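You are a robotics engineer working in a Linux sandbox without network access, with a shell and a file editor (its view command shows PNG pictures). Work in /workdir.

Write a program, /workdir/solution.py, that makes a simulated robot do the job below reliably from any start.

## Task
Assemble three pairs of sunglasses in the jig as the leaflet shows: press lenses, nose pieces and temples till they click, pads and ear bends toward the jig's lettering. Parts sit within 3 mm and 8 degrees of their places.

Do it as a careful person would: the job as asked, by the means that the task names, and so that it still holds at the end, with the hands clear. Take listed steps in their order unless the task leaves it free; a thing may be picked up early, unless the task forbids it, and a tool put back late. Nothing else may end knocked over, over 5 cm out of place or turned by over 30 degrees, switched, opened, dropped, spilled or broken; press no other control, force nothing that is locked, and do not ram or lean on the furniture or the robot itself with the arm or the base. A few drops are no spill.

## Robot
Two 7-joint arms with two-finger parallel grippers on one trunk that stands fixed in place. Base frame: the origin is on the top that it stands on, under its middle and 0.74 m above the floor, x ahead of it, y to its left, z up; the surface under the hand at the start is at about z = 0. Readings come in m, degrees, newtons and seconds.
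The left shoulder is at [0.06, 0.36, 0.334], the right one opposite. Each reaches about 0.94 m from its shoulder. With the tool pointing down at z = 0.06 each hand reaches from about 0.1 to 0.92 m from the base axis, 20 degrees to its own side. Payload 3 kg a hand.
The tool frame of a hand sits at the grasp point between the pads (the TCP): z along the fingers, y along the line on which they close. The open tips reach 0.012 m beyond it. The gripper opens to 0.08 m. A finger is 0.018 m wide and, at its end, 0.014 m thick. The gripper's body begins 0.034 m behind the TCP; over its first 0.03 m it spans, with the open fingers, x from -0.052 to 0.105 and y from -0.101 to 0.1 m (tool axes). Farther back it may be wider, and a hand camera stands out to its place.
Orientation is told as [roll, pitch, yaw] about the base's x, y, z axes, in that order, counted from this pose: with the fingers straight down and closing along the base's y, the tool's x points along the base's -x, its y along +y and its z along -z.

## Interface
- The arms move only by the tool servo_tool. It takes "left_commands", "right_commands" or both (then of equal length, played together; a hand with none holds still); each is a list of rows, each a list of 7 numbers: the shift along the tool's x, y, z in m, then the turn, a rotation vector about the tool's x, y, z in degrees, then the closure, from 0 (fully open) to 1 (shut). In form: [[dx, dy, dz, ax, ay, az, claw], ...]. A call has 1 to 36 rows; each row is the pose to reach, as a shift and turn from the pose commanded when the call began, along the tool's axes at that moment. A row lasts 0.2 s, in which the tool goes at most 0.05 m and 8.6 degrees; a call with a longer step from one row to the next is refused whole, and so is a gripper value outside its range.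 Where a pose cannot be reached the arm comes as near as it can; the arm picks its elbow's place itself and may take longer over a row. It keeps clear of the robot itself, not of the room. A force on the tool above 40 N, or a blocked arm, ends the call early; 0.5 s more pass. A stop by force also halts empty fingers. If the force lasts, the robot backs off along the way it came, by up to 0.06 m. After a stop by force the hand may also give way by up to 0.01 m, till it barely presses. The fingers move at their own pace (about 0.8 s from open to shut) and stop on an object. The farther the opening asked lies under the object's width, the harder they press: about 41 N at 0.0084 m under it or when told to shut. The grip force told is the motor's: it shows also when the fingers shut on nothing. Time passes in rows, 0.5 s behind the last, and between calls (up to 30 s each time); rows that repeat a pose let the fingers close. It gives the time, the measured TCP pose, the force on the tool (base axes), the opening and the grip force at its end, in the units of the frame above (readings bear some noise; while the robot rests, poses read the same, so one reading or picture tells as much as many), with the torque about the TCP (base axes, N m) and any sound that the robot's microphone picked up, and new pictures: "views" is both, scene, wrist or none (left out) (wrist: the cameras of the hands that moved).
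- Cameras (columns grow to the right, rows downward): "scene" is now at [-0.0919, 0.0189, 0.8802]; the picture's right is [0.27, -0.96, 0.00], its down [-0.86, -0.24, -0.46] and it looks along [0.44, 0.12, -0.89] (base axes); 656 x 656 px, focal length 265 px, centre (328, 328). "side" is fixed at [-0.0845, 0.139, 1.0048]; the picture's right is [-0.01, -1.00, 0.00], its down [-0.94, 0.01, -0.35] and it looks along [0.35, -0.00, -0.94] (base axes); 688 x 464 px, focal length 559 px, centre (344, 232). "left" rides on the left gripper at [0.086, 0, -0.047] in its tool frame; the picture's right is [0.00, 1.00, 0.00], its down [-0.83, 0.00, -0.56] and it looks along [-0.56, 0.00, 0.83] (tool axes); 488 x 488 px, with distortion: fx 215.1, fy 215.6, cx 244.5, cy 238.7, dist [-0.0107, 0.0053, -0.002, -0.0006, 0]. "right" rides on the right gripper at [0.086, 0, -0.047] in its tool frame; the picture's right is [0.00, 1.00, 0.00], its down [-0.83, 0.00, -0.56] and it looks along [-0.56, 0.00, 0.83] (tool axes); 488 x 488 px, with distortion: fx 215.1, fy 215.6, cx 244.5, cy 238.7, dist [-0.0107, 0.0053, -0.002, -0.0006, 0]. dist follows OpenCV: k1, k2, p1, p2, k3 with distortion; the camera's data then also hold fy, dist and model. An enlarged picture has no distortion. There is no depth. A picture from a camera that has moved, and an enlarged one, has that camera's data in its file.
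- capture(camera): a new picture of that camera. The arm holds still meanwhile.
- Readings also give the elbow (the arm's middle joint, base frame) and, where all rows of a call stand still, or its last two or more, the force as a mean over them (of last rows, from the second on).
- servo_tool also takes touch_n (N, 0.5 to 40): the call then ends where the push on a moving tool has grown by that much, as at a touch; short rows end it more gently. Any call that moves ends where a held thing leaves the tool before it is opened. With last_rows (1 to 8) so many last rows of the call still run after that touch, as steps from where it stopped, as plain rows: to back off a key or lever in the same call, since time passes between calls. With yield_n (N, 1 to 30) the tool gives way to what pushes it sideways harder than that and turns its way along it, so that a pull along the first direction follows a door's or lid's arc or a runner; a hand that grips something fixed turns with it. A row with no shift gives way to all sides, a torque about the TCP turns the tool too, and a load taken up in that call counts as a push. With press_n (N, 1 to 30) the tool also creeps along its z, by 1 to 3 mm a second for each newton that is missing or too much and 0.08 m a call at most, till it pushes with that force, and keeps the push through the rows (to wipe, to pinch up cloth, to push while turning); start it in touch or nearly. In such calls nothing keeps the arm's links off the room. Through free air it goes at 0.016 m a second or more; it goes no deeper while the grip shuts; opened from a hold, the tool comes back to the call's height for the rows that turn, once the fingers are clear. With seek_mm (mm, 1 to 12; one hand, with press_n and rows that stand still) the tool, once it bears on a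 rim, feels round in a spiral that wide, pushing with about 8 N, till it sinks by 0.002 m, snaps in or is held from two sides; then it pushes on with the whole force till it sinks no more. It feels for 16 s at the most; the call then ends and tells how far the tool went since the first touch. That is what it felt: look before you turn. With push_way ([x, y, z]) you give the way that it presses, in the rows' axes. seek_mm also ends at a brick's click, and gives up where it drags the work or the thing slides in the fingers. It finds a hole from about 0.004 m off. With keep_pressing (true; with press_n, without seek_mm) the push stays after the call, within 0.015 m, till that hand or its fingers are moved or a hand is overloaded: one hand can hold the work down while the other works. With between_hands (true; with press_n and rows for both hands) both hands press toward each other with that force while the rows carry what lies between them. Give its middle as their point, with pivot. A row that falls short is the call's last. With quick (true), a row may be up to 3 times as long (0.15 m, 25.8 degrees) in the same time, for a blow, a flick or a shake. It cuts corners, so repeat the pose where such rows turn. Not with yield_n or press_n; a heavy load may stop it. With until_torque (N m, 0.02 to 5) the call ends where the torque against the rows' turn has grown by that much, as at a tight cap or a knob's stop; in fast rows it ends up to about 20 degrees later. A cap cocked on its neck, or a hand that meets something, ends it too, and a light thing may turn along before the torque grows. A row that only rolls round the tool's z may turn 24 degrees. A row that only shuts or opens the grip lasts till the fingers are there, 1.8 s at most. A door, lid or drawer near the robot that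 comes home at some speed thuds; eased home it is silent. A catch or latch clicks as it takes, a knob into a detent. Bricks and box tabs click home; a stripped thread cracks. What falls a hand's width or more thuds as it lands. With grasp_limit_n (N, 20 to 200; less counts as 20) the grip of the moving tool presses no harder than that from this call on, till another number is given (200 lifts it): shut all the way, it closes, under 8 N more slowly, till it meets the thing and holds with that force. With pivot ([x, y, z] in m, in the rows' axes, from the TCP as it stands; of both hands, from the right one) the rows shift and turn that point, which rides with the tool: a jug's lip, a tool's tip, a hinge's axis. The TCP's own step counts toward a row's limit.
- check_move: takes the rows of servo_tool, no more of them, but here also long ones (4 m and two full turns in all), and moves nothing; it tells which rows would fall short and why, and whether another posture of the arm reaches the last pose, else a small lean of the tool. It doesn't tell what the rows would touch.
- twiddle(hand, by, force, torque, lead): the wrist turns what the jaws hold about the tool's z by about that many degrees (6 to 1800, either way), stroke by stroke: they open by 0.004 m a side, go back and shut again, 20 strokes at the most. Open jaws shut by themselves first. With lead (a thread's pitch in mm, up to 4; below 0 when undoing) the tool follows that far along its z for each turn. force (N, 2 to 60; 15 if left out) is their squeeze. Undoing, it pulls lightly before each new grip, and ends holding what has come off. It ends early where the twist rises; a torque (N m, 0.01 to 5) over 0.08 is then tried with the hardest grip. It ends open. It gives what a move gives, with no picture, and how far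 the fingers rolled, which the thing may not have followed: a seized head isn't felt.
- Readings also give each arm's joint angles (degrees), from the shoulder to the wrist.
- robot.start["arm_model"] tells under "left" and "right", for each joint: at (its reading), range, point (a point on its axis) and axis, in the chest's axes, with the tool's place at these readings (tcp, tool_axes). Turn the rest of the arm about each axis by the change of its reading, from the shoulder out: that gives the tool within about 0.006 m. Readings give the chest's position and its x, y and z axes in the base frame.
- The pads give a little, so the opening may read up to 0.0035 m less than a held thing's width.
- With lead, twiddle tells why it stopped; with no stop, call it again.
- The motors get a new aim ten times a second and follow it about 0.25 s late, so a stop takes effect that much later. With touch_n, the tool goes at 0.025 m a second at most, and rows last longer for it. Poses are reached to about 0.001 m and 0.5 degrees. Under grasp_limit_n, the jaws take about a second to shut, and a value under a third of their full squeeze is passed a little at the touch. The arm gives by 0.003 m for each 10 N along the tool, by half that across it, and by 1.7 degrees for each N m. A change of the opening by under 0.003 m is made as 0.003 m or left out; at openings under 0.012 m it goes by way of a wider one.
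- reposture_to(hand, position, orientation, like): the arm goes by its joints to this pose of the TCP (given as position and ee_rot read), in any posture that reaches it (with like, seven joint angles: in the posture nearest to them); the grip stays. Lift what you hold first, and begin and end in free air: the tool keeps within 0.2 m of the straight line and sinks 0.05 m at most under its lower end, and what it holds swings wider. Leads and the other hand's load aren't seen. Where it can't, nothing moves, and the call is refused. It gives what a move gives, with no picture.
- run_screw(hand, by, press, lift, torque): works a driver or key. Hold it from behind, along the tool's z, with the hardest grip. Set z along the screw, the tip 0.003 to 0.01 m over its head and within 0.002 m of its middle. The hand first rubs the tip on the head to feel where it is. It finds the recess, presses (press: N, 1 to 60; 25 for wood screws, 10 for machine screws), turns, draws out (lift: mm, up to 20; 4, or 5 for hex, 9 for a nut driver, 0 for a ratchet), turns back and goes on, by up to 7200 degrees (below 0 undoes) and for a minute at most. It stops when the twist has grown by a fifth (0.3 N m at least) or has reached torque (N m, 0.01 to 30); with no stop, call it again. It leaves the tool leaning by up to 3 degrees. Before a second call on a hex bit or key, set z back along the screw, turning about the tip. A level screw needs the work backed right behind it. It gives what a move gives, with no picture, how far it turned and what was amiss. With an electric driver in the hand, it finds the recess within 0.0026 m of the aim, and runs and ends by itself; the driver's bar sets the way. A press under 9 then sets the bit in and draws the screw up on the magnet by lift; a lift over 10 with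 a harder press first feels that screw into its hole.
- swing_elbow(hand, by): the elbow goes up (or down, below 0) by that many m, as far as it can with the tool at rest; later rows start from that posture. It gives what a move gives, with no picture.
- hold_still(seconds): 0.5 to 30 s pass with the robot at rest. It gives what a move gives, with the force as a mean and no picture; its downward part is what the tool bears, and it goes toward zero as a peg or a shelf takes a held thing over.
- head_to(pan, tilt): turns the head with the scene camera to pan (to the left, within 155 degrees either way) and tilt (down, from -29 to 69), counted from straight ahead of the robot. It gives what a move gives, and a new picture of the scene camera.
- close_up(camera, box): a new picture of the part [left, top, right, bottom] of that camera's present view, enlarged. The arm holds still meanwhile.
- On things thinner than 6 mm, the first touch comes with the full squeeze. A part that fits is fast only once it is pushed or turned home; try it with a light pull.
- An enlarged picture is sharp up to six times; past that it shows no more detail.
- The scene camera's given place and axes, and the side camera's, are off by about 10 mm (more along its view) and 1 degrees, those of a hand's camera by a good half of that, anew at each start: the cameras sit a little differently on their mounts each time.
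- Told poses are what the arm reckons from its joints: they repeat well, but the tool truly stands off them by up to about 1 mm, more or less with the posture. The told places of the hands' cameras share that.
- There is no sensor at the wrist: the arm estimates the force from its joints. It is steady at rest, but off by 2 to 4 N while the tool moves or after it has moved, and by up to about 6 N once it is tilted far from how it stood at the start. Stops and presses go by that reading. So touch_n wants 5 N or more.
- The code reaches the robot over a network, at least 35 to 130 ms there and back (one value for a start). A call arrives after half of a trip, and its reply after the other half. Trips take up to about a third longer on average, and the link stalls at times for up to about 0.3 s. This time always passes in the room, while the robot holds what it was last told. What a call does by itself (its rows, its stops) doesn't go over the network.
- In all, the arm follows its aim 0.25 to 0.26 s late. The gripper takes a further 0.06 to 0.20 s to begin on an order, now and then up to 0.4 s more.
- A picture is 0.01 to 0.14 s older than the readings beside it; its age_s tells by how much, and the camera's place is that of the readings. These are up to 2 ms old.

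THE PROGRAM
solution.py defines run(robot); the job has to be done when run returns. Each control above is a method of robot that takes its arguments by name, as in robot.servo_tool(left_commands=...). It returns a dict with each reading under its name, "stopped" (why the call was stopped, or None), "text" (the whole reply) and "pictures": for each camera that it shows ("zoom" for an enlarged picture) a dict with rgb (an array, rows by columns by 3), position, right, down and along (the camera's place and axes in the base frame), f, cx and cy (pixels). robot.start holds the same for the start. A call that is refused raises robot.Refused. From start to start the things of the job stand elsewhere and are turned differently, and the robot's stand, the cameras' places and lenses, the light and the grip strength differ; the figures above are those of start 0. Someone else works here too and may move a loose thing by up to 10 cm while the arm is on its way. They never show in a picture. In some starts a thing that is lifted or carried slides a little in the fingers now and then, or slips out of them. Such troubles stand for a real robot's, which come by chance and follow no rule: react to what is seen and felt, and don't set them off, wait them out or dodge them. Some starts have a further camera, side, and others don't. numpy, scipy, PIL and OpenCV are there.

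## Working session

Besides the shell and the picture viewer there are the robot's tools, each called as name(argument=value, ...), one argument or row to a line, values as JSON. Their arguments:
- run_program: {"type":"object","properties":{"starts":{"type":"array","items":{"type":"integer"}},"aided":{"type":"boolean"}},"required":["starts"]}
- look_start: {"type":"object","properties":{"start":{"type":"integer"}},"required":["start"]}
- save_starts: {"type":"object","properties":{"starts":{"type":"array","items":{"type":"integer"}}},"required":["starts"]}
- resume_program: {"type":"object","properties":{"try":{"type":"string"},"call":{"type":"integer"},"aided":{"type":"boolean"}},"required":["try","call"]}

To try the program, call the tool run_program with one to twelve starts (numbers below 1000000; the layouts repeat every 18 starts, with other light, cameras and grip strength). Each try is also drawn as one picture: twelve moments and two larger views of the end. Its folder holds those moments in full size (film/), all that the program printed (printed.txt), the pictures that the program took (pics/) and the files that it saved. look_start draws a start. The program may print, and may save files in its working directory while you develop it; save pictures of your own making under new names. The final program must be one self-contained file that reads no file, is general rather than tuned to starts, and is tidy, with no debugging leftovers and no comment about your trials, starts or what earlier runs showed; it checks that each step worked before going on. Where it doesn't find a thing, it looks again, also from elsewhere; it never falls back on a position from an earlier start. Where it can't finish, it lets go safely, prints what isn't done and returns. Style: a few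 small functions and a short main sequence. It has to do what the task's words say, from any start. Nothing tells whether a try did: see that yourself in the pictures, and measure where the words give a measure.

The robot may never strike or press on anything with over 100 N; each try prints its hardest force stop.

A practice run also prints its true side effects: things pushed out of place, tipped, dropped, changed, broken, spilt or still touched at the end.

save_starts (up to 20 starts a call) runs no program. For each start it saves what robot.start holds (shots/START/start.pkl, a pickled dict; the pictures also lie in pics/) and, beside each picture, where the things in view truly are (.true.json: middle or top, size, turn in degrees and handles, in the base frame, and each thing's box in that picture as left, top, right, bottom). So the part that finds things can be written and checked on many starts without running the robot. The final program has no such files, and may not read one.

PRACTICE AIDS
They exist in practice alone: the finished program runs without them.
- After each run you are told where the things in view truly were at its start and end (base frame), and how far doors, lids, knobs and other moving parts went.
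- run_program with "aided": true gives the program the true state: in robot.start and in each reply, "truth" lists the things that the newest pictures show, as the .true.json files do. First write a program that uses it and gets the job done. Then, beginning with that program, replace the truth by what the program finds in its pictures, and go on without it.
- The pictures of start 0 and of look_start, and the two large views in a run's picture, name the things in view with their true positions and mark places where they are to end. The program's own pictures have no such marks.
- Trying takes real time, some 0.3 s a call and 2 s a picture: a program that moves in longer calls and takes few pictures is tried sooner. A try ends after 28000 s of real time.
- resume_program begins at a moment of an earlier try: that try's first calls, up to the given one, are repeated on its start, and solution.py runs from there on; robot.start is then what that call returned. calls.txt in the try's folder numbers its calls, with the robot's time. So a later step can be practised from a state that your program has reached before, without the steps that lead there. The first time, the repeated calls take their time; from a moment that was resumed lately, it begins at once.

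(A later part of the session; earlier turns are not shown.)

View /workdir/tmp/side0.png

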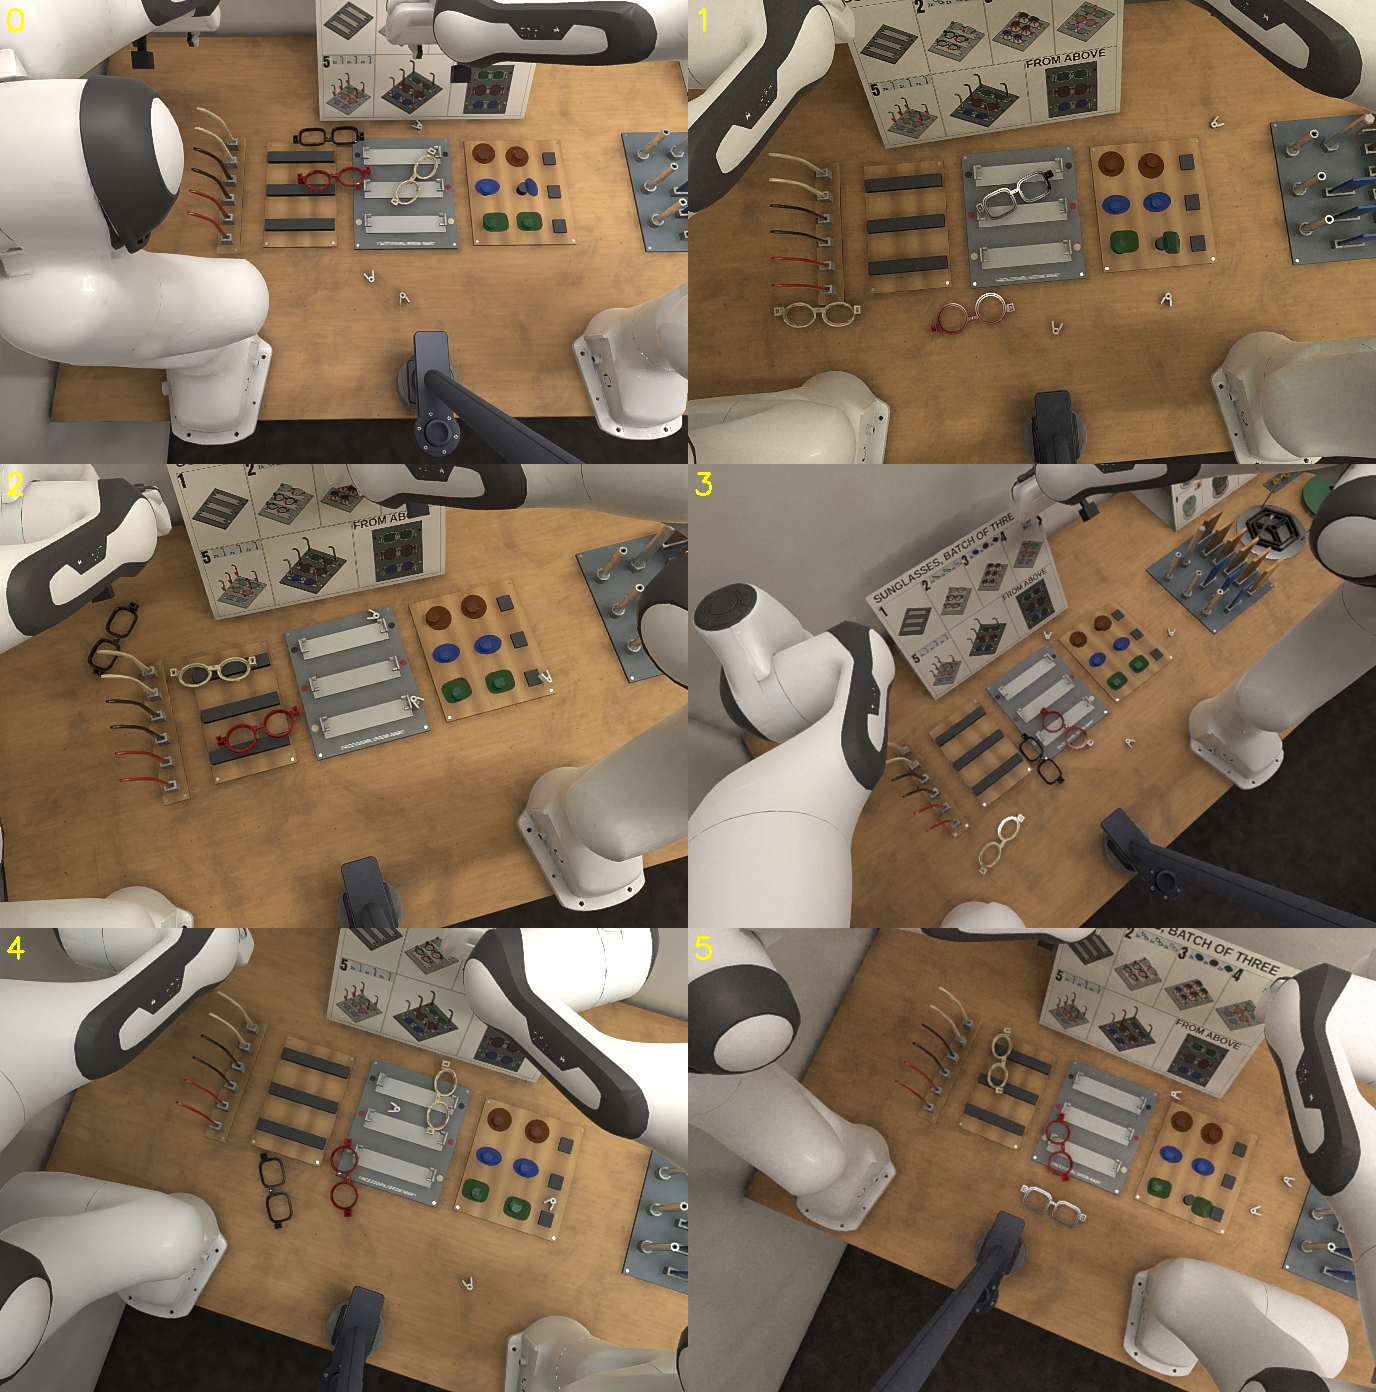

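View /workdir/tmp/side1.png

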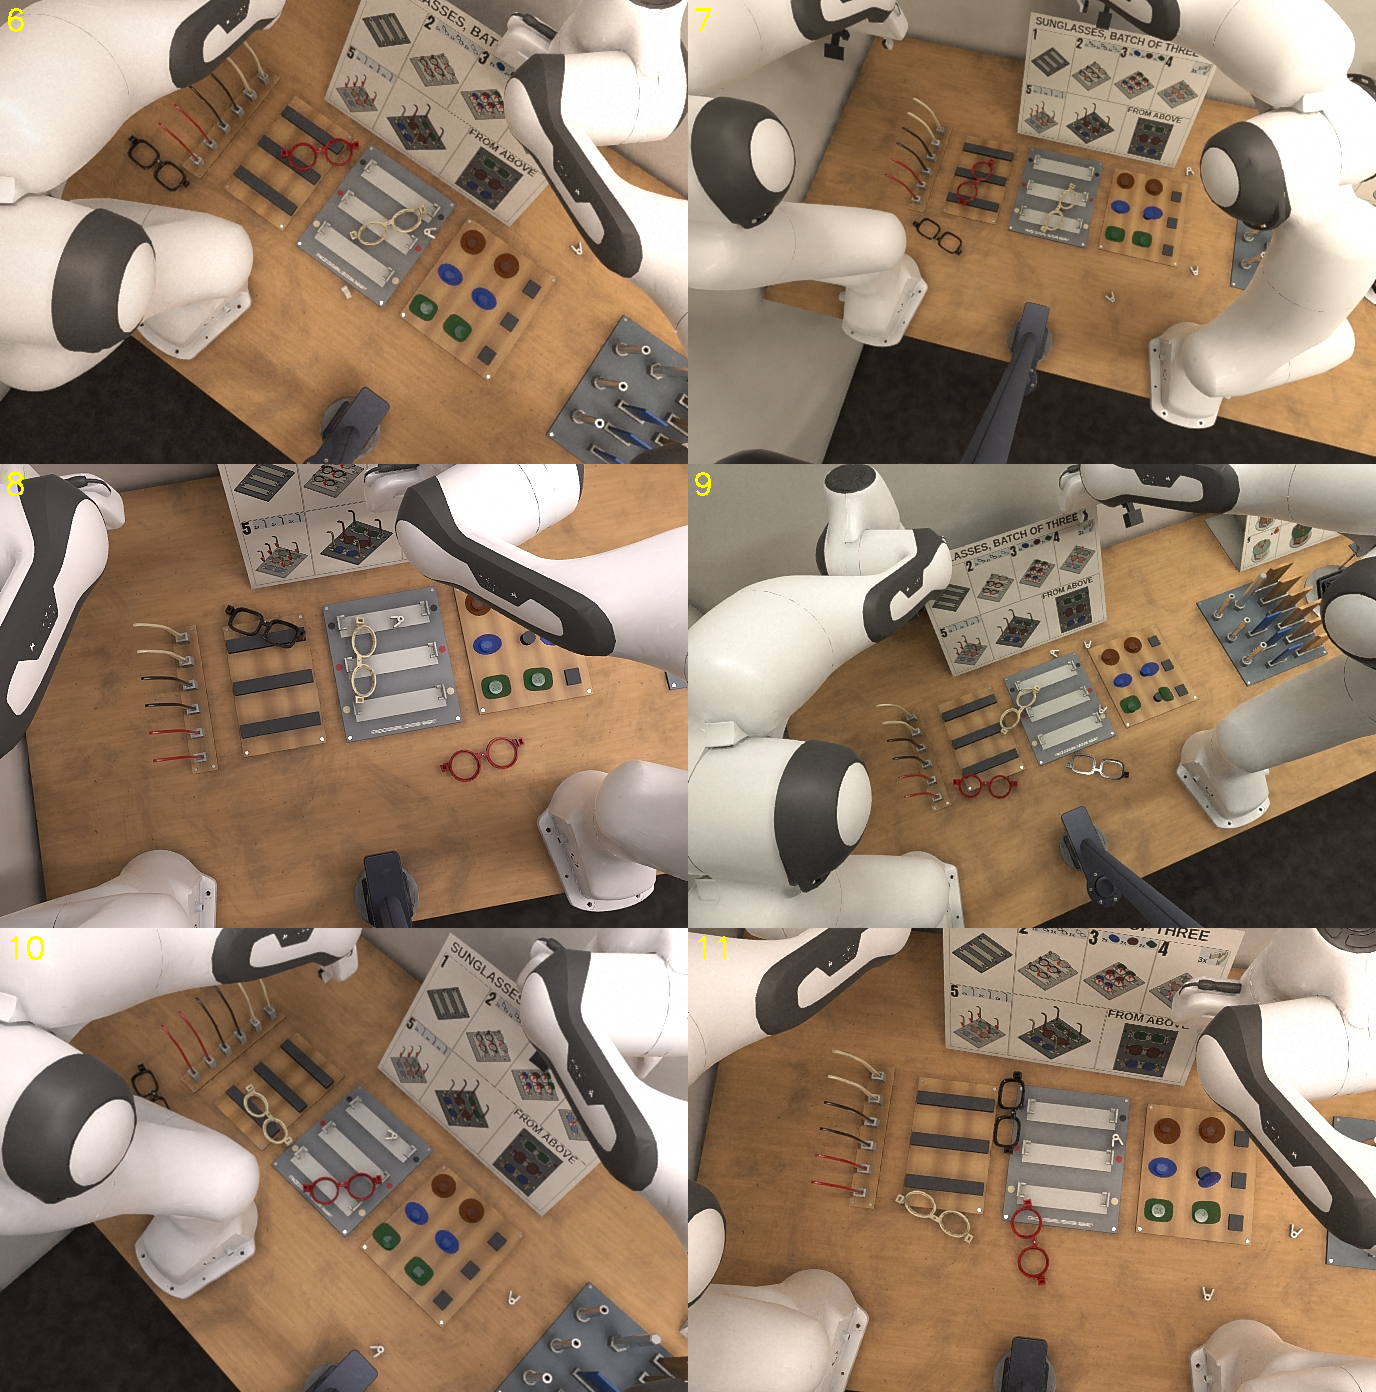

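View /workdir/tmp/side2.png

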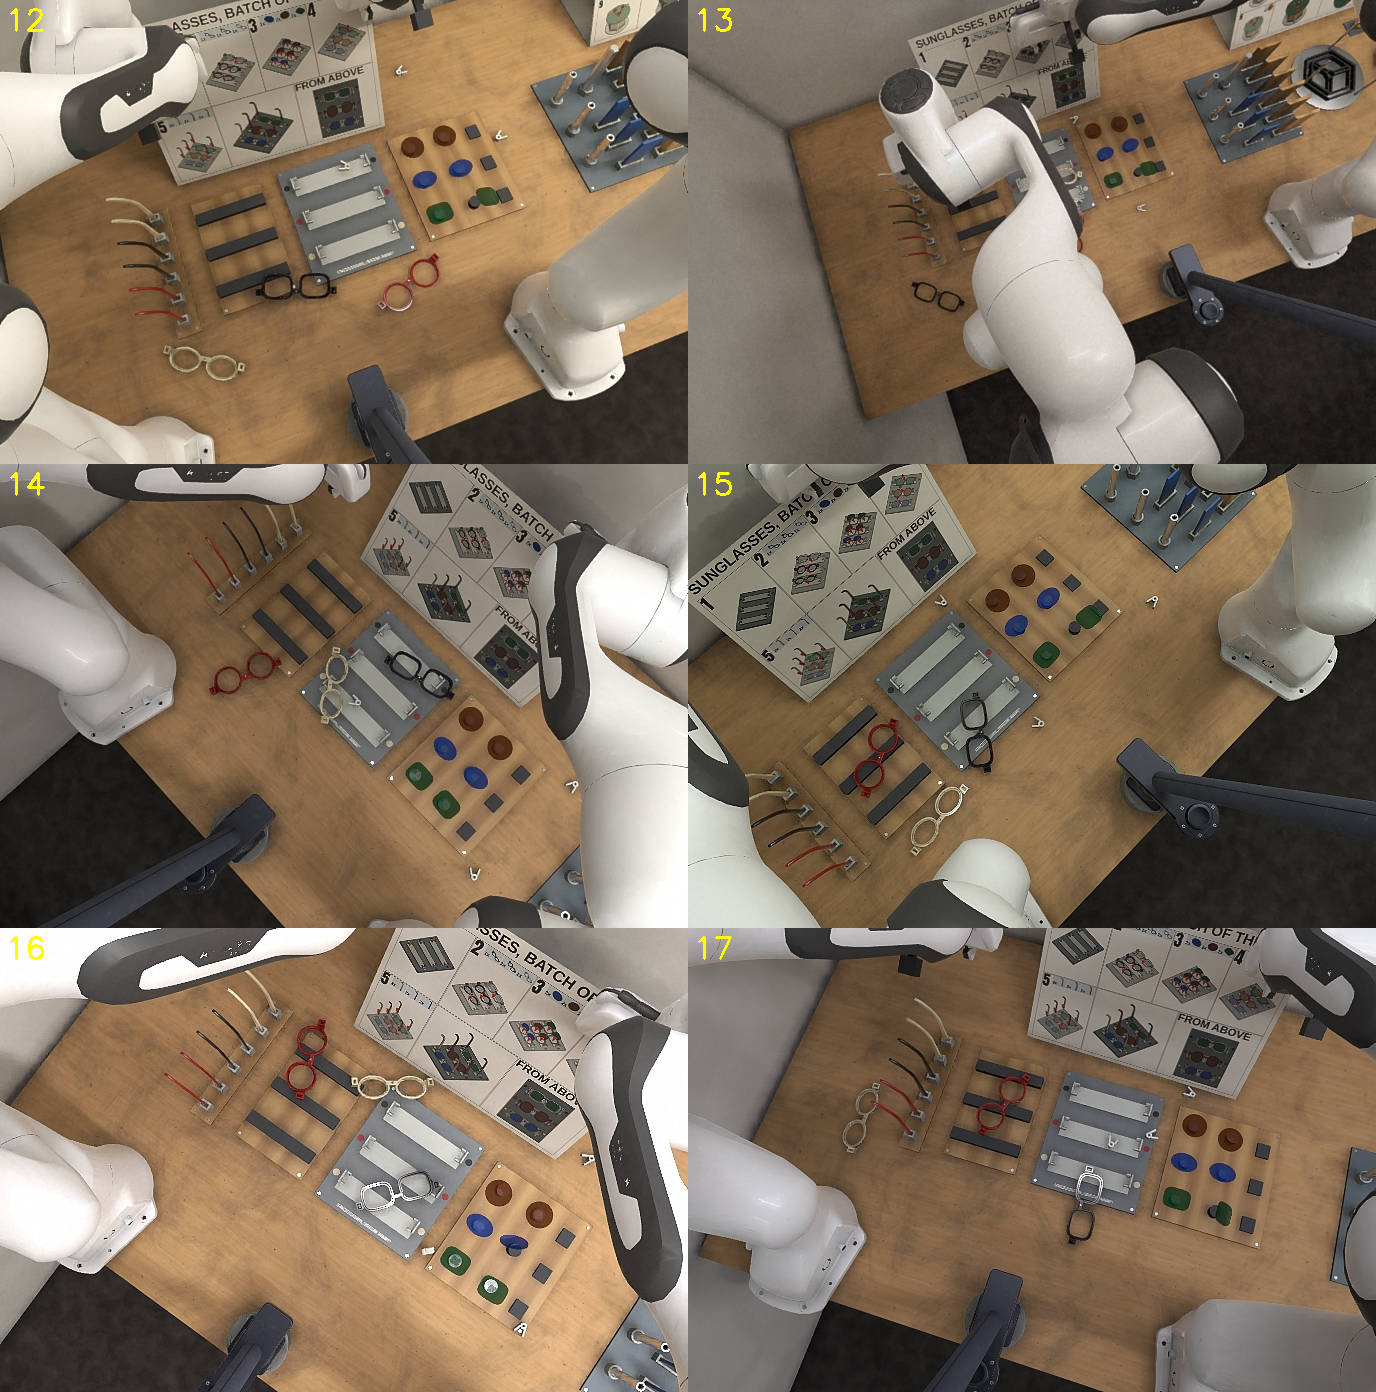

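```bash
cd /workdir; cat > tmp/sum2.py <<'E'
import json,glob,pickle
import numpy as np, cv2
for s in range(18):
    seen={}
    for f in glob.glob(f'shots/{s}/pics/*.true.json'):
        for t in json.load(open(f))['things']:
            seen[(t['name'],tuple(t['centre']))]=t
    T=[seen[k] for k in sorted(seen)]
    tm=[t for t in T if 'temple' in t['name']]
    bl=[t for t in tm if 'black' in t['name']]
    ox=max(t['centre'][0] for t in bl)-0.02; oy=bl[0]['centre'][1]-0.323
    print('== start',s,'origin %.3f %.3f'%(ox,oy),'ntemple',len(tm), set((t['yaw'],t['tilt']) for t in tm), 'nlens',sum('lens' in t['name'] for t in T))
    o=''
    for t in T:
        if 'temple' in t['name']: continue
        c=t['centre']
        if 'lens' in t['name'] and t['tilt']==0: continue
        o+=' | %s (%.0f %.0f %.0f) y%.0f t%.0f'%(t['name'].replace(' sunglass','').replace(' piece',''),(c[0]-ox)*1e3,(c[1]-oy)*1e3,c[2]*1e3,t['yaw'],t['tilt'])
    print(o)
E
python3 tmp/sum2.py
```

```text
== start 0 origin 0.365 0.050 ntemple 5 {(-180.0, 3)} nlens 6
 | black front (124 116 11) y92 t12 | cream front (20 -56 19) y-36 t0 | nose (-214 -20 5) y-77 t0 | nose (-173 39 5) y111 t0 | oval blue lens (-1 -275 23) y-93 t44 | red front (24 104 22) y-84 t21
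== start 1 origin 0.365 0.050 ntemple 5 {(-180.0, 3)} nlens 6
 | black front (32 -24 22) y-68 t11 | cream front (-140 325 9) y-94 t10 | nose (-166 -260 5) y-112 t0 | nose (134 -386 5) y30 t0 | red front (-160 70 6) y100 t0 | square green lens (-73 -275 23) y-88 t44
== start 2 origin 0.365 -0.050 ntemple 5 {(-180.0, 3)} nlens 6
 | black front (187 359 6) y143 t0 | cream front (71 198 24) y-96 t0 | nose (-84 -343 14) y112 t30 | nose (-65 -118 13) y-48 t0 | red front (-46 147 20) y-82 t16
== start 3 origin 0.365 -0.050 ntemple 5 {(-180.0, 3)} nlens 6
 | black front (-105 75 12) y-180 t16 | cream front (-188 254 6) y105 t0 | nose (-202 -115 5) y-71 t0 | nose (136 -143 5) y49 t0 | red front (-85 -14 19) y-165 t0
== start 4 origin 0.365 0.050 ntemple 5 {(-180.0, 3)} nlens 6
 | black front (-178 165 6) y31 t0 | cream front (79 -78 19) y4 t0 | nose (-46 -323 11) y-121 t0 | nose (35 1 13) y179 t0 | red front (-119 51 16) y-162 t13
== start 5 origin 0.315 -0.050 ntemple 5 {(-180.0, 3)} nlens 6
 | black front (-192 -10 6) y-93 t0 | cream front (49 209 24) y-164 t0 | nose (-40 -395 5) y23 t0 | nose (44 -436 5) y-6 t0 | red front (-74 22 23) y-153 t11 | square green lens (-77 -289 16) y-87 t24
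== start 6 origin 0.315 0.200 ntemple 5 {(180.0, 3)} nlens 6
 | black front (-150 366 6) y-94 t0 | cream front (8 -53 19) y-33 t0 | nose (-132 -59 7) y66 t90 | nose (178 -352 5) y148 t0 | red front (44 128 24) y-47 t0
== start 7 origin 0.365 0.050 ntemple 5 {(180.0, 3)} nlens 6
 | black front (-172 228 6) y71 t0 | cream front (-39 -49 19) y-19 t0 | nose (-222 -212 5) y134 t0 | nose (-111 -395 5) y109 t0 | red front (-17 179 24) y162 t0
== start 8 origin 0.365 -0.050 ntemple 5 {(180.0, 3)} nlens 6
 | black front (96 170 21) y-121 t18 | cream front (9 16 23) y-11 t10 | nose (67 -52 18) y-170 t0 | nose (134 -161 5) y-159 t0 | oval blue lens (-3 -307 13) y-96 t16 | red front (-185 -150 6) y-82 t0
== start 9 origin 0.315 -0.050 ntemple 5 {(180.0, 3)} nlens 6
 | black front (-169 -56 6) y58 t0 | cream front (27 63 22) y123 t2 | nose (-50 -121 13) y45 t0 | nose (123 -164 5) y70 t0 | red front (-116 199 15) y-113 t14 | square green lens (-74 -279 20) y-89 t36
== start 10 origin 0.315 0.300 ntemple 5 {(-180.0, 3)} nlens 6
 | black front (-188 337 6) y-106 t0 | cream front (-64 138 24) y-99 t0 | nose (11 -407 5) y104 t0 | nose (78 -55 18) y-150 t0 | red front (-59 -64 23) y-39 t5
== start 11 origin 0.365 0.000 ntemple 5 {(-180.0, 3)} nlens 6
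 | black front (66 78 12) y-180 t15 | cream front (-120 176 11) y67 t7 | nose (-80 -425 5) y70 t0 | nose (39 -110 13) y-73 t0 | oval blue lens (-10 -270 22) y-77 t56 | red front (-150 16 13) y-163 t6
== start 12 origin 0.365 -0.050 ntemple 5 {(-180.0, 3)} nlens 6
 | black front (-109 103 16) y72 t19 | cream front (-179 296 6) y-123 t0 | nose (41 -372 5) y18 t0 | nose (81 -59 18) y148 t0 | red front (-175 -93 6) y-69 t0 | square green lens (-70 -289 16) y-93 t24
== start 13 origin 0.365 0.250 ntemple 5 {(-180.0, 3)} nlens 6
 | black front (-196 336 6) y-131 t0 | cream front (-3 -52 23) y-118 t7 | nose (-163 -234 5) y-15 t0 | nose (-90 -84 17) y-64 t21 | red front (-162 -47 11) y-25 t4 | square green lens (-73 -289 18) y-92 t17
== start 14 origin 0.365 0.050 ntemple 5 {(-180.0, 3)} nlens 6
 | black front (68 -68 19) y105 t0 | cream front (-64 27 24) y37 t13 | nose (-118 -385 5) y128 t0 | nose (-56 -20 18) y-163 t0 | red front (-165 165 9) y160 t3
== start 15 origin 0.365 0.150 ntemple 5 {(180.0, 3)} nlens 6
 | black front (-88 1 19) y145 t9 | cream front (-144 151 6) y98 t0 | nose (-137 -407 5) y-175 t0 | nose (141 -124 5) y99 t0 | red front (4 155 24) y117 t0 | square green lens (-76 -295 17) y-92 t13
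== start 16 origin 0.365 0.000 ntemple 5 {(-180.0, 3)} nlens 6
 | black front (-33 -44 22) y141 t3 | cream front (111 63 17) y-53 t10 | nose (-100 -344 11) y-91 t0 | nose (204 -282 5) y-135 t0 | oval blue lens (9 -253 23) y-75 t55 | red front (65 212 24) y-161 t0
== start 17 origin 0.365 -0.050 ntemple 5 {(-180.0, 3)} nlens 6
 | black front (-132 -39 14) y3 t7 | cream front (-92 412 6) y-178 t0 | nose (-3 -54 18) y82 t0 | nose (142 -170 5) y-19 t180 | red front (10 164 24) y160 t0 | square green lens (-74 -275 23) y-89 t44
```

```bash
cd /workdir; cat > solution.py <<'E'
import os, sys, pickle, time
import numpy as np, cv2
from scipy.spatial.transform import Rotation as Rot
R0 = np.diag([-1., 1, -1])
def rot(rpy): return Rot.from_euler('xyz', rpy, degrees=True).as_matrix() @ R0
class Arm:
    def __init__(s, robot, name):
        s.r, s.n = robot, name; s.last = robot.start; s.claw = 0
    def pose(s): return np.array(s.last[s.n+'_position']), rot(s.last[s.n+'_ee_rot'])
    def go(s, p, R, **kw):
        p0, R0_ = s.pose()
        d = R0_.T @ (np.array(p)-p0); w = Rot.from_matrix(R0_.T @ R).as_rotvec(degrees=True)
        n = int(max(1, np.ceil(np.linalg.norm(d)/0.04), np.ceil(np.linalg.norm(w)/8)))
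        rows = [[*(d*k/n), *(w*k/n), s.claw] for k in range(1, n+1)]
        rows.append(rows[-1])
        s.last = s.r.servo_tool(**{s.n+'_commands': [[float(v) for v in r] for r in rows]}, **kw)
        print(s.n, np.round(p,4), s.last[s.n+'_position'], s.last[s.n+'_ee_rot'], s.last['stopped'], s.last[s.n+'_joint angles'])
        return s.last
def run(robot):
    print(os.getcwd(), os.listdir('.'), sys.path, os.path.exists('/workdir/tmp'))
    print([a for a in dir(robot) if not a.startswith('_')])
    print(robot.start.get('truth'))
    L, R = Arm(robot, 'left'), Arm(robot, 'right')
    L.go([0.40, 0.45, 0.35], rot([0,0,0]))
    r = R.go([0.52, -0.02, 0.30], rot([0,-15,0]), views='both')
    print(r['text']); print(r.keys())
    for box in ([0,0,488,488],[60,60,240,240],[240,60,420,240],[60,200,240,380],[240,200,420,380]):
        t=time.time()
        r = robot.close_up(camera='right', box=box)
        print(time.time()-t, {k:(v if k!='rgb' else v.shape) for k,v in r['pictures']['zoom'].items()})
    print(r['text'])
    R.go([0.35, -0.45, 0.35], rot([0,0,0]), views='both')
    robot.capture(camera='side')
    for box in ([320,0,430,110],[425,0,535,110],[350,135,465,250]):
        r = robot.close_up(camera='side', box=box)
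        print({k:(v if k!='rgb' else v.shape) for k,v in r['pictures']['zoom'].items()})
    r = robot.head_to(pan=0, tilt=55)
    print(r['text'])
    for box in ([273,230,383,340],):
        r = robot.close_up(camera='scene', box=box)
        print({k:(v if k!='rgb' else v.shape) for k,v in r['pictures']['zoom'].items()})
E
```

```text
(no output)
```

run_program(
  starts=[0],
  aided=true,
)

```text
start 0: the program ran to its end; ended at 8 s after 14 calls; force stops 0; side effects: none; picture: runs/002_start0/film.png
truly, at the start (base frame, m): black sunglass front middle [0.489, 0.166, 0.011], turned 92.0 degrees; red sunglass front middle [0.389, 0.154, 0.022], turned -84.0 degrees; cream sunglass front middle [0.385, -0.006, 0.019], turned -36.0 degrees; square green lens middle [0.292, -0.149, 0.024], turned -89.0 degrees; black click-in temple middle [0.385, 0.373, 0.078], turned -180.0 degrees; square green lens middle [0.293, -0.212, 0.024], turned -90.0 degrees; black click-in temple middle [0.345, 0.373, 0.078], turned -180.0 degrees; nose piece middle [0.151, 0.03, 0.005], turned -77.0 degrees; round brown lens middle [0.437, -0.14, 0.024], turned -90.0 degrees; red click-in temple middle [0.305, 0.373, 0.078], turned -180.0 degrees; round brown lens middle [0.429, -0.205, 0.024], turned -87.0 degrees; red click-in temple middle [0.265, 0.373, 0.078], turned -180.0 degrees; nose piece middle [0.192, 0.089, 0.005], turned 111.0 degrees; oval blue lens middle [0.365, -0.14, 0.024], turned -90.0 degrees; cream click-in temple middle [0.465, 0.373, 0.078], turned -180.0 degrees; oval blue lens middle [0.364, -0.225, 0.023], turned -93.0 degrees
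truly, at the end (base frame, m): black sunglass front middle [0.489, 0.166, 0.011], turned 92.0 degrees; red sunglass front middle [0.389, 0.154, 0.022], turned -84.0 degrees; cream sunglass front middle [0.385, -0.006, 0.019], turned -36.0 degrees; square green lens middle [0.292, -0.149, 0.024], turned -89.0 degrees; black click-in temple middle [0.385, 0.373, 0.078], turned -180.0 degrees; square green lens middle [0.293, -0.212, 0.024], turned -90.0 degrees; black click-in temple middle [0.345, 0.373, 0.078], turned -180.0 degrees; nose piece middle [0.151, 0.03, 0.005], turned -77.0 degrees; round brown lens middle [0.437, -0.14, 0.024], turned -90.0 degrees; red click-in temple middle [0.305, 0.373, 0.078], turned -180.0 degrees; round brown lens middle [0.429, -0.205, 0.024], turned -87.0 degrees; red click-in temple middle [0.265, 0.373, 0.078], turned -180.0 degrees; nose piece middle [0.192, 0.089, 0.005], turned 111.0 degrees; oval blue lens middle [0.365, -0.14, 0.024], turned -90.0 degrees; cream click-in temple middle [0.465, 0.373, 0.078], turned -180.0 degrees; oval blue lens middle [0.364, -0.225, 0.023], turned -93.0 degrees
position': array([ 0.4245, -0.0199,  0.324 ]), 'right': array([0.0015, 1.    , 0.0016]), 'down': array([ 0.6539, -0.0021,  0.7566]), 'along': array([ 7.566e-01, -1.000e-04, -6.539e-01]), 'f': 579.3, 'cx': 499.9, 'cy': 104.0, 'age_s': 0.041, 'rgb': (488, 488, 3)}
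0.3474128246307373 {'position': array([ 0.4245, -0.0199,  0.324 ]), 'right': array([0.0014, 1.    , 0.0016]), 'down': array([ 0.6539, -0.0021,  0.7565]), 'along': array([ 7.565e-01, -1.000e-04, -6.539e-01]), 'f': 577.7, 'cx': 12.0, 'cy': 104.0, 'age_s': 0.03, 'rgb': (488, 488, 3)}
2.69 times; it has an f, cx and cy of its own
right [ 0.35 -0.45  0.35] [0.3494, -0.4504, 0.3504] [0.1, -0.1, 0.1] None [11.4, -51.4, -24.5, 155.9, -19.6, 73.8, 1.1]
{'position': array([-0.0845,  0.139 ,  1.0048]), 'right': array([-0.0127, -0.9999,  0.    ]), 'down': array([-0.9367,  0.0119, -0.35  ]), 'along': array([ 0.3499, -0.0045, -0.9368]), 'f': 2358.3, 'cx': 213.2, 'cy': 978.6, 'age_s': 0.073, 'rgb': (464, 688, 3)}
{'position': array([-0.0845,  0.139 ,  1.0048]), 'right': array([-0.0127, -0.9999,  0.    ]), 'down': array([-0.9367,  0.0119, -0.35  ]), 'along': array([ 0.3499, -0.0045, -0.9368]), 'f': 2358.3, 'cx': -229.7, 'cy': 978.6, 'age_s': 0.106, 'rgb': (464, 688, 3)}
{'position': array([-0.0845,  0.139 ,  1.0048]), 'right': array([-0.0127, -0.9999,  0.    ]), 'down': array([-0.9367,  0.0119, -0.35  ]), 'along': array([ 0.3499, -0.0045, -0.9368]), 'f': 2255.8, 'cx': 87.8, 'cy': 391.4, 'age_s': 0.073, 'rgb': (464, 688, 3)}
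t: 8.3
left_position: [0.3998, 0.4498, 0.3499]
left_ee_rot: [0.0, 0.0, 0.0]
left_contact_force: [-0.2, 0.8, -0.5]
left_torque: [-0.17, 0.0, -0.08]
left_gripper_width: 0.0799
left_finger_force: 0.0
left_joint angles: [-11.7, -36.4, -2.8, 150.3, -1.8, 66.1, -13.2]
left_elbow: [-0.0591, 0.3389, 0.637]
right_position: [0.3497, -0.4503, 0.3505]
right_ee_rot: [0.0, 0.0, 0.1]
right_contact_force: [-1.5, -0.6, 0.6]
right_torque: [0.1, 0.14, 0.06]
right_gripper_width: 0.0799
right_finger_force: 0.0
right_joint angles: [11.4, -51.3, -24.4, 155.8, -19.7, 73.8, 1.2]
right_elbow: [-0.129, -0.433, 0.5901]
chest position: [-0.0001, -0.0, 0.3339]
chest axes: [[1.0, 0.0, 0.0], [0.0, 1.0, 0.0], [0.0, 0.0, 1.0]]
head pan, tilt: [0.0, 55.1]
{'position': array([-0.0793,  0.    ,  0.8901]), 'right': array([-3.e-04, -1.e+00,  0.e+00]), 'down': array([-8.197e-01,  3.000e-04, -5.728e-01]), 'along': array([ 5.728e-01, -2.000e-04, -8.197e-01]), 'f': 1579.9, 'cx': 328.0, 'cy': 584.4, 'age_s': 0.036, 'rgb': (656, 656, 3)}
```

```bash
cd /workdir; ls runs runs/002_start0 runs/002_start0/*/; cat runs/002_start0/calls.txt | cut -c1-200; head -c 600 runs/002_start0/printed.txt; echo; grep -n -A3 "right \[ 0.52" runs/002_start0/printed.txt | cut -c1-300; grep -n dict_keys runs/002_start0/printed.txt; grep -n "'f':" runs/002_start0/printed.txt | cut -c1-20,180-330
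```

```text
runs:
002_start0

runs/002_start0:
calls.txt
film
film.png
pics
printed.txt
solution.py

runs/002_start0/film/:
00_0s.png
01_0s.png
02_3s.png
03_3s.png
04_3s.png
05_7s.png
06_7s.png
07_8s.png
08_8s.png
09_8s.png
10_8s.png
11_8s.png

runs/002_start0/pics/:
000_left.json
000_left.png
000_right.json
000_right.png
000_scene.json
000_scene.png
000_side.json
000_side.png
002_right.json
002_right.png
002_scene.json
002_scene.png
003_zoom.json
003_zoom.png
004_zoom.json
004_zoom.png
005_zoom.json
005_zoom.png
006_zoom.json
006_zoom.png
007_zoom.json
007_zoom.png
008_right.json
008_right.png
008_scene.json
008_scene.png
009_side.json
009_side.png
010_zoom.json
010_zoom.png
011_zoom.json
011_zoom.png
012_zoom.json
012_zoom.png
013_scene.json
013_scene.png
014_zoom.json
014_zoom.png
1 1.6 s servo_tool
2 2.8 s servo_tool
3 2.9 s close_up
4 3.0 s close_up
5 3.1 s close_up
6 3.2 s close_up
7 3.3 s close_up
8 6.5 s servo_tool
9 6.6 s capture
10 6.8 s close_up
11 6.9 s close_up
12 7.0 s close_up
13 8.3 s head_to
14 8.4 s close_up
['Refused', 'start']
[{'name': 'black sunglass front', 'centre': [0.489, 0.166, 0.011], 'size': [0.143, 0.046, 0.012], 'yaw': 92.0, 
5:right [ 0.52 -0.02  0.3 ] [0.52, -0.0203, 0.3005] [0.1, -15.0, -0.1] None [33.5, 0.8, 4.7, 125.9, -13.8, 42.2, 47.6]
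6-t: 2.8
7-left_position: [0.3998, 0.4495, 0.3501]
8-left_ee_rot: [0.0, 0.0, 0.0]
27:dict_keys(['stopped', 'text', 't', 'left_position', 'left_ee_rot', 'left_contact_force', 'left_torque', 'left_gripper_width', 'left_finger_force', 'left_joint angles', 'left_elbow', 'right_position', 'right_ee_rot', 'right_contact_force', 'right_torque', 'right_gripper_width', 'right_finger_force', 'right_joint angles', 'right_elbow', "right joints allow a turn about the tool's z of", 'chest position', 'chest axes', 'head pan, tilt', 'truth', 'pictures'])
28:0.3526518344879156e-01, -3.000e-04, -6.539e-01]), 'f': 214.1, 'cx': 243.9, 'cy': 237.0, 'age_s': 0.031, 'rgb': (488, 488, 3)}
29:0.361099243164062e-01, -2.000e-04, -6.539e-01]), 'f': 580.9, 'cx': 499.9, 'cy': 482.4, 'age_s': 0.041, 'rgb': (488, 488, 3)}
30:0.356292963027954e-01, -1.000e-04, -6.539e-01]), 'f': 579.5, 'cx': 12.1, 'cy': 482.0, 'age_s': 0.041, 'rgb': (488, 488, 3)}
31:0.3306660652160646e-01, -1.000e-04, -6.539e-01]), 'f': 579.3, 'cx': 499.9, 'cy': 104.0, 'age_s': 0.041, 'rgb': (488, 488, 3)}
32:0.347412824630737e-01, -1.000e-04, -6.539e-01]), 'f': 577.7, 'cx': 12.0, 'cy': 104.0, 'age_s': 0.03, 'rgb': (488, 488, 3)}
35:{'position': arra368]), 'f': 2358.3, 'cx': 213.2, 'cy': 978.6, 'age_s': 0.073, 'rgb': (464, 688, 3)}
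36:{'position': arra368]), 'f': 2358.3, 'cx': -229.7, 'cy': 978.6, 'age_s': 0.106, 'rgb': (464, 688, 3)}
37:{'position': arra368]), 'f': 2255.8, 'cx': 87.8, 'cy': 391.4, 'age_s': 0.073, 'rgb': (464, 688, 3)}
58:{'position': arra2.000e-04, -8.197e-01]), 'f': 1579.9, 'cx': 328.0, 'cy': 584.4, 'age_s': 0.036, 'rgb': (656, 656, 3)}
```

```bash
cd /workdir; cat > tmp/mont.py <<'E'
import sys,cv2,numpy as np
# usage: mont.py out cols scale files...
out,cols,sc=sys.argv[1],int(sys.argv[2]),float(sys.argv[3])
ims=[]
for f in sys.argv[4:]:
    r=f.endswith(':r'); f=f[:-2] if r else f
    im=cv2.imread(f)
    if r: im=im[::-1,::-1].copy()
    im=cv2.resize(im,None,fx=sc,fy=sc,interpolation=cv2.INTER_CUBIC if sc>1 else cv2.INTER_AREA)
    cv2.putText(im,f.split('/')[-1][:-4],(3,14),0,0.5,(0,255,255),1)
    ims.append(im)
h=max(i.shape[0] for i in ims); w=max(i.shape[1] for i in ims)
rows=(len(ims)+cols-1)//cols
M=np.zeros((rows*h,cols*w,3),np.uint8)
for k,i in enumerate(ims): M[k//cols*h:k//cols*h+i.shape[0],k%cols*w:k%cols*w+i.shape[1]]=i
cv2.imwrite(out,M)
E
P=runs/002_start0/pics; python3 tmp/mont.py tmp/a.png 2 1.3 $P/007_zoom.png:r $P/006_zoom.png:r $P/005_zoom.png:r $P/004_zoom.png:r;  python3 tmp/mont.py tmp/b.png 2 1 $P/010_zoom.png $P/011_zoom.png $P/012_zoom.png $P/014_zoom.png
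```

```text
(no output)
```

View /workdir/tmp/a.png

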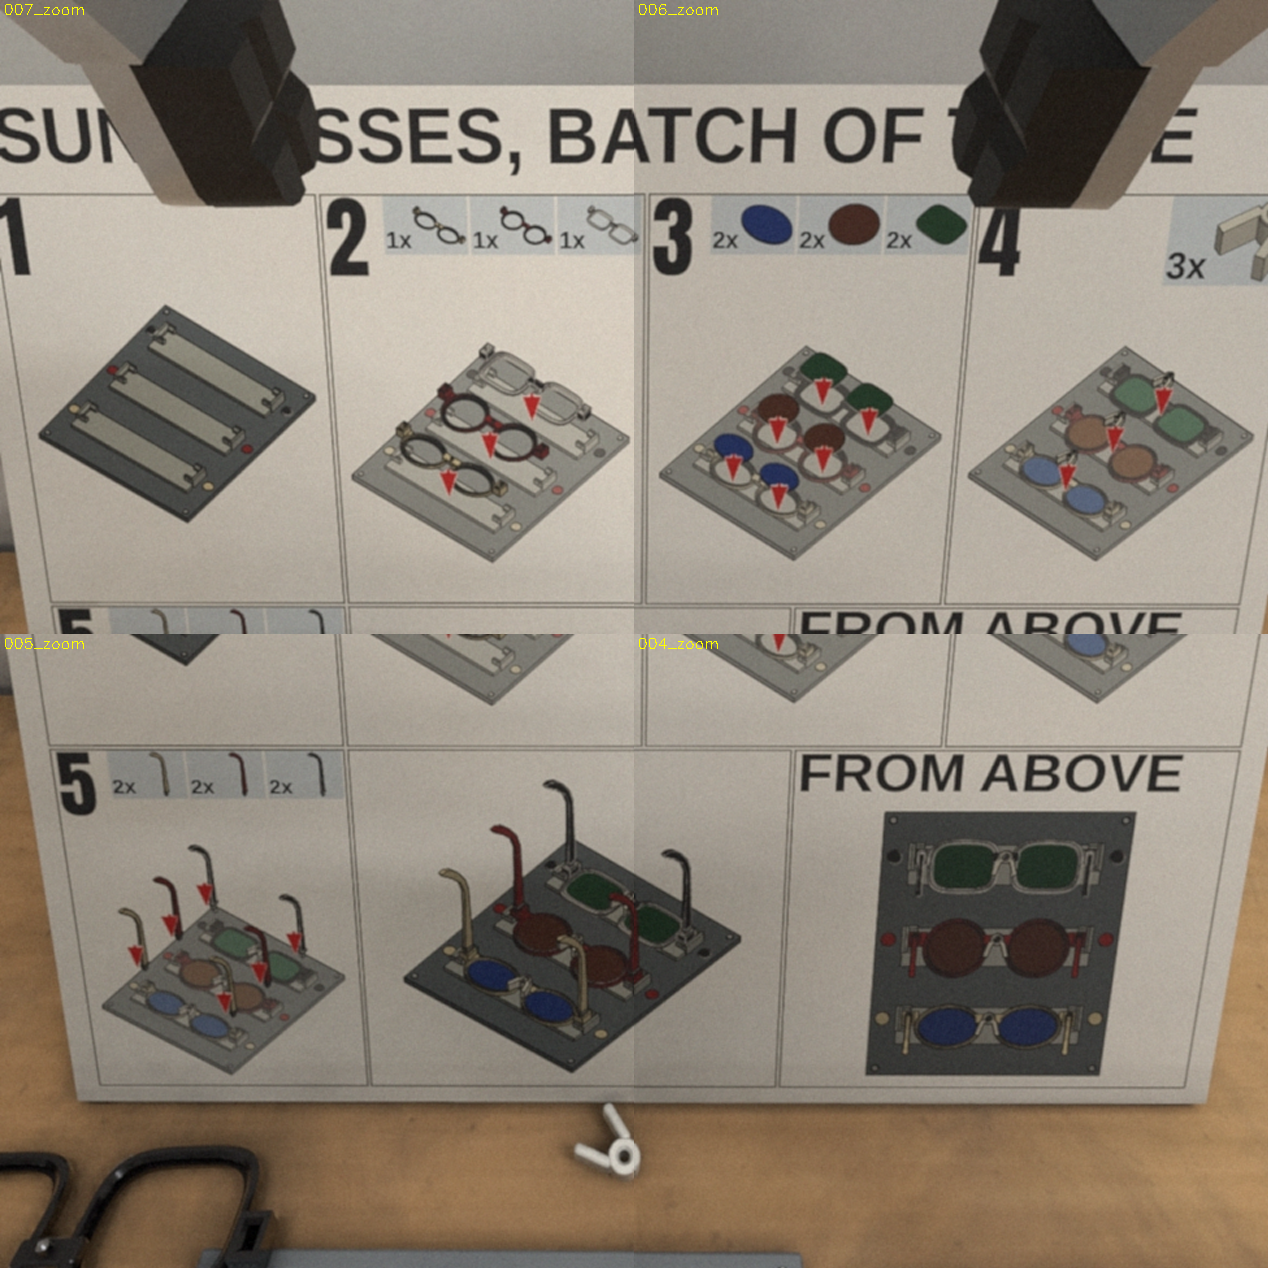

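View /workdir/tmp/b.png

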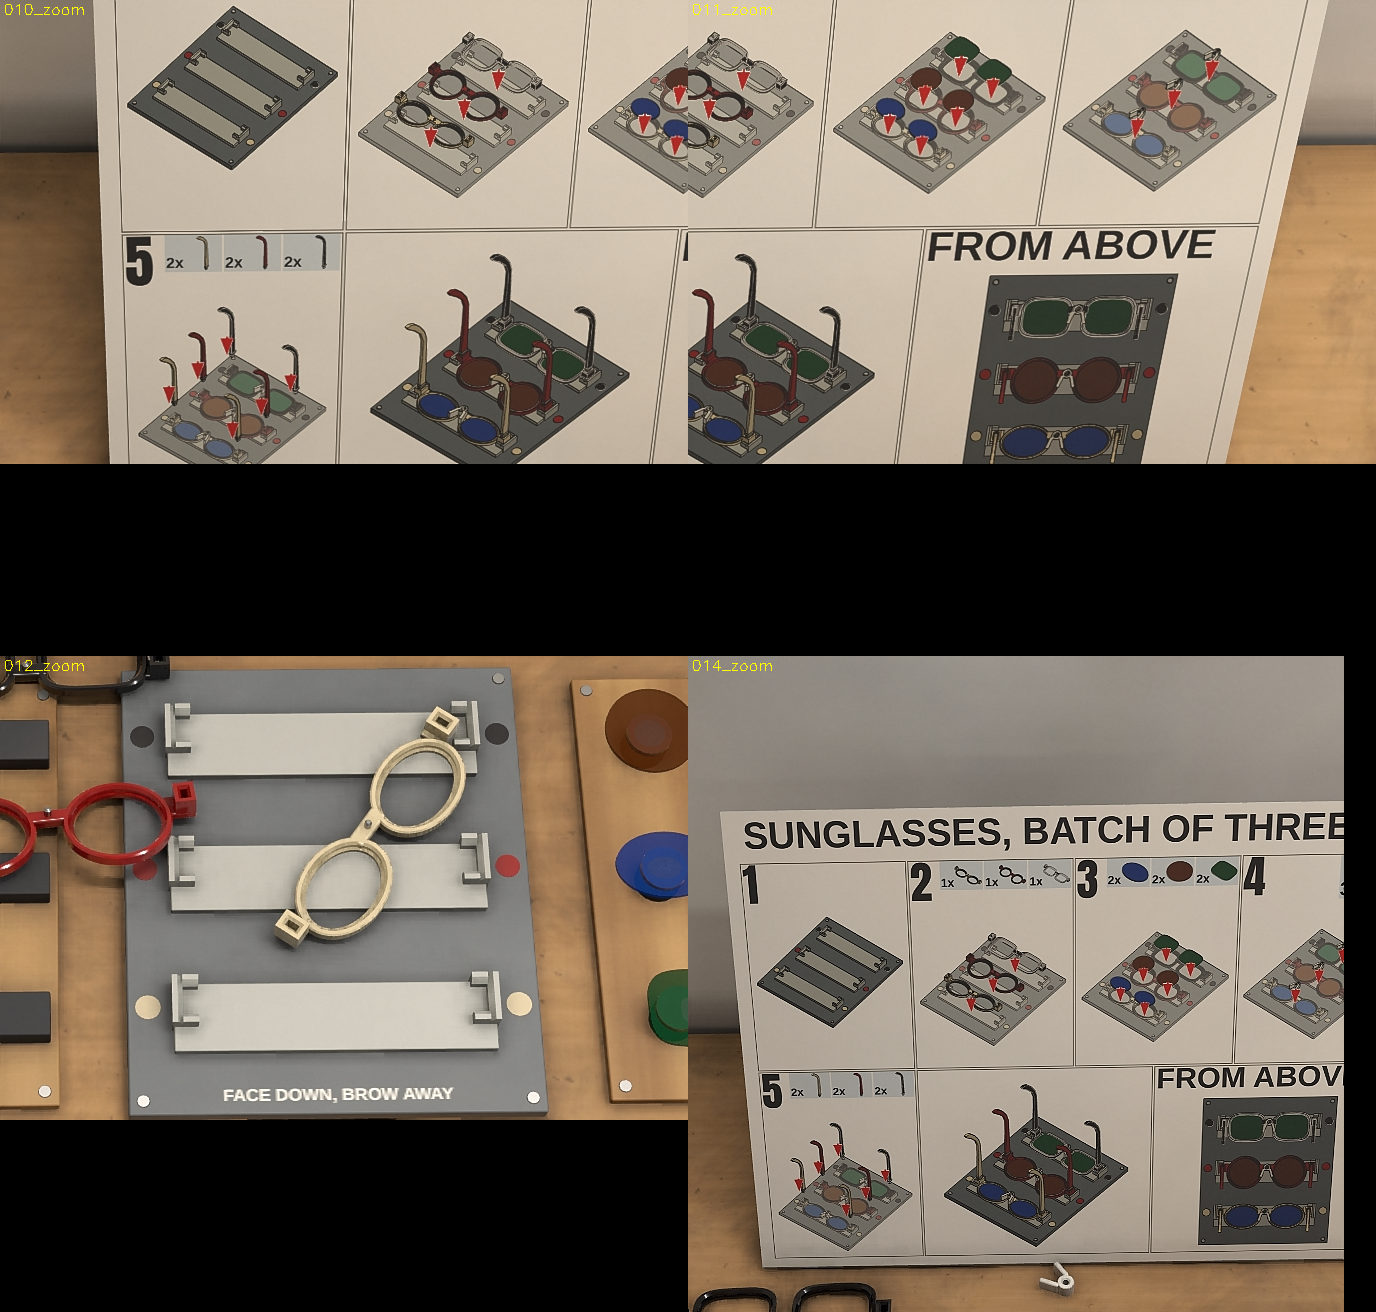

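```bash
cd /workdir; mkdir -p dev; cat > dev/base0.py <<'E'
import os, sys, pickle, time
import numpy as np, cv2
from scipy.spatial.transform import Rotation as Rot
R0 = np.diag([-1., 1, -1])
def rot(rpy): return Rot.from_euler('xyz', rpy, degrees=True).as_matrix() @ R0
def RZ(a): return Rot.from_euler('z', a, degrees=True).as_matrix()
def RY(a): return Rot.from_euler('y', a, degrees=True).as_matrix()
CAM=np.array([0.086,0,-0.047]); ALONG=np.array([-0.562,0,0.827])
LOG=[]
class Arm:
    def __init__(s, robot, name):
        s.r, s.n = robot, name; s.last = robot.start; s.claw = 0
    def pose(s): return np.array(s.last[s.n+'_position']), rot(s.last[s.n+'_ee_rot'])
    def go(s, p, R, step=0.04, hold=1, **kw):
        p0, R0_ = s.pose()
        d = R0_.T @ (np.array(p)-p0); w = Rot.from_matrix(R0_.T @ R).as_rotvec(degrees=True)
        n = int(max(1, np.ceil(np.linalg.norm(d)/step), np.ceil(np.linalg.norm(w)/8)))
        rows = [[*(d*k/n), *(w*k/n), s.claw] for k in range(1, n+1)]
        rows += [rows[-1]]*hold
        s.last = s.r.servo_tool(**{s.n+'_commands': [[float(v) for v in r] for r in rows]}, **kw)
        l=s.last
        print(s.n, np.round(p,4), l[s.n+'_position'], l[s.n+'_ee_rot'], l['stopped'], l[s.n+'_contact_force'], l[s.n+'_gripper_width'],l[s.n+'_finger_force'],l[s.n+'_joint angles'])
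        return s.last
    def aim(s, target, dist, yaw=0, pitch=0, pix=(244,238)):
        R = RZ(yaw)@RY(pitch)@R0
        d = ALONG+np.array([-0.827,0,-0.562])*(pix[1]-238.7)/215+np.array([0,1,0])*(pix[0]-244.5)/215
        d/=np.linalg.norm(d)
        p = np.array(target)-R@(CAM+d*dist)
        s.go(p,R,hold=3)
    def snap(s, box=None, tag=''):
        if box is None: r=s.r.capture(camera=s.n); pic=r['pictures'][s.n]
        else: r=s.r.close_up(camera=s.n, box=[int(b) for b in box]); pic=r['pictures']['zoom']
        LOG.append(dict(pic=pic,tag=tag,hand=s.n,last={k:v for k,v in s.last.items() if k not in('pictures','text')},truth=r.get('truth')))
        return pic
    def zoom_at(s, X, z, tag=''):
        p,R=s.pose(); c=R.T@(np.array(X)-p)-CAM
        u=244.5+215*c[1]/(c@ALONG); v=238.7+215*(c@[-0.827,0,-0.562])/(c@ALONG)
        h=244/z
        u=np.clip(u,h,488-h); v=np.clip(v,h,488-h)
        return s.snap([u-h,v-h,u+h,v+h],tag)
def dump(): pickle.dump(LOG,open('log.pkl','wb'))
E
cat > solution.py <<'E'
import sys; sys.path.insert(0,'/workdir/dev')
from base0 import *
def run(robot):
    L, R = Arm(robot, 'left'), Arm(robot, 'right')
    L.go([0.45, 0.42, 0.33], rot([0,0,0]))
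    R.go([0.42,-0.1,0.3], rot([0,0,0]))
    J=np.array([0.365,-0.08,0.015])
    for yaw,pitch,d in [(0,34,0.26),(0,0,0.26),(45,20,0.26),(90,20,0.26),(-45,20,0.26),(-90,20,0.26),(0,15,0.2)]:
        R.aim(J,d,yaw,pitch); R.snap(tag='jig'); R.zoom_at(J,2,'jig')
        for X in ([0.293,-0.012,0.017],[0.293,-0.148,0.017]): R.zoom_at(X,6,'nest')
    R.go([0.42,-0.2,0.2], rot([0,0,0]))
    for yaw,pitch in [(0,30),(0,0),(60,0)]:
        X=[0.365,-0.24,0.024]
        R.aim(X,0.17,yaw,pitch); R.zoom_at(X,3,'lens')
        R.zoom_at([0.3,-0.168,0.013],6,'nose')
    R.go([0.42,-0.35,0.3], rot([0,0,0]))
    L.go([0.436, 0.148, 0.3], rot([0,0,0]))
    X=np.array([0.436,0.148,0.024])
    for yaw,pitch in [(0,34),(0,0),(-60,0),(-20,-10)]:
        L.aim(X,0.24,yaw,pitch); L.zoom_at(X,3,'front')
        for dy in(-0.05,0,0.05): L.zoom_at(X+[0,dy,0],6,'front')
    L.go([0.436, 0.148, 0.3], rot([0,0,0]))
    dump()
E
```

```text
(no output)
```

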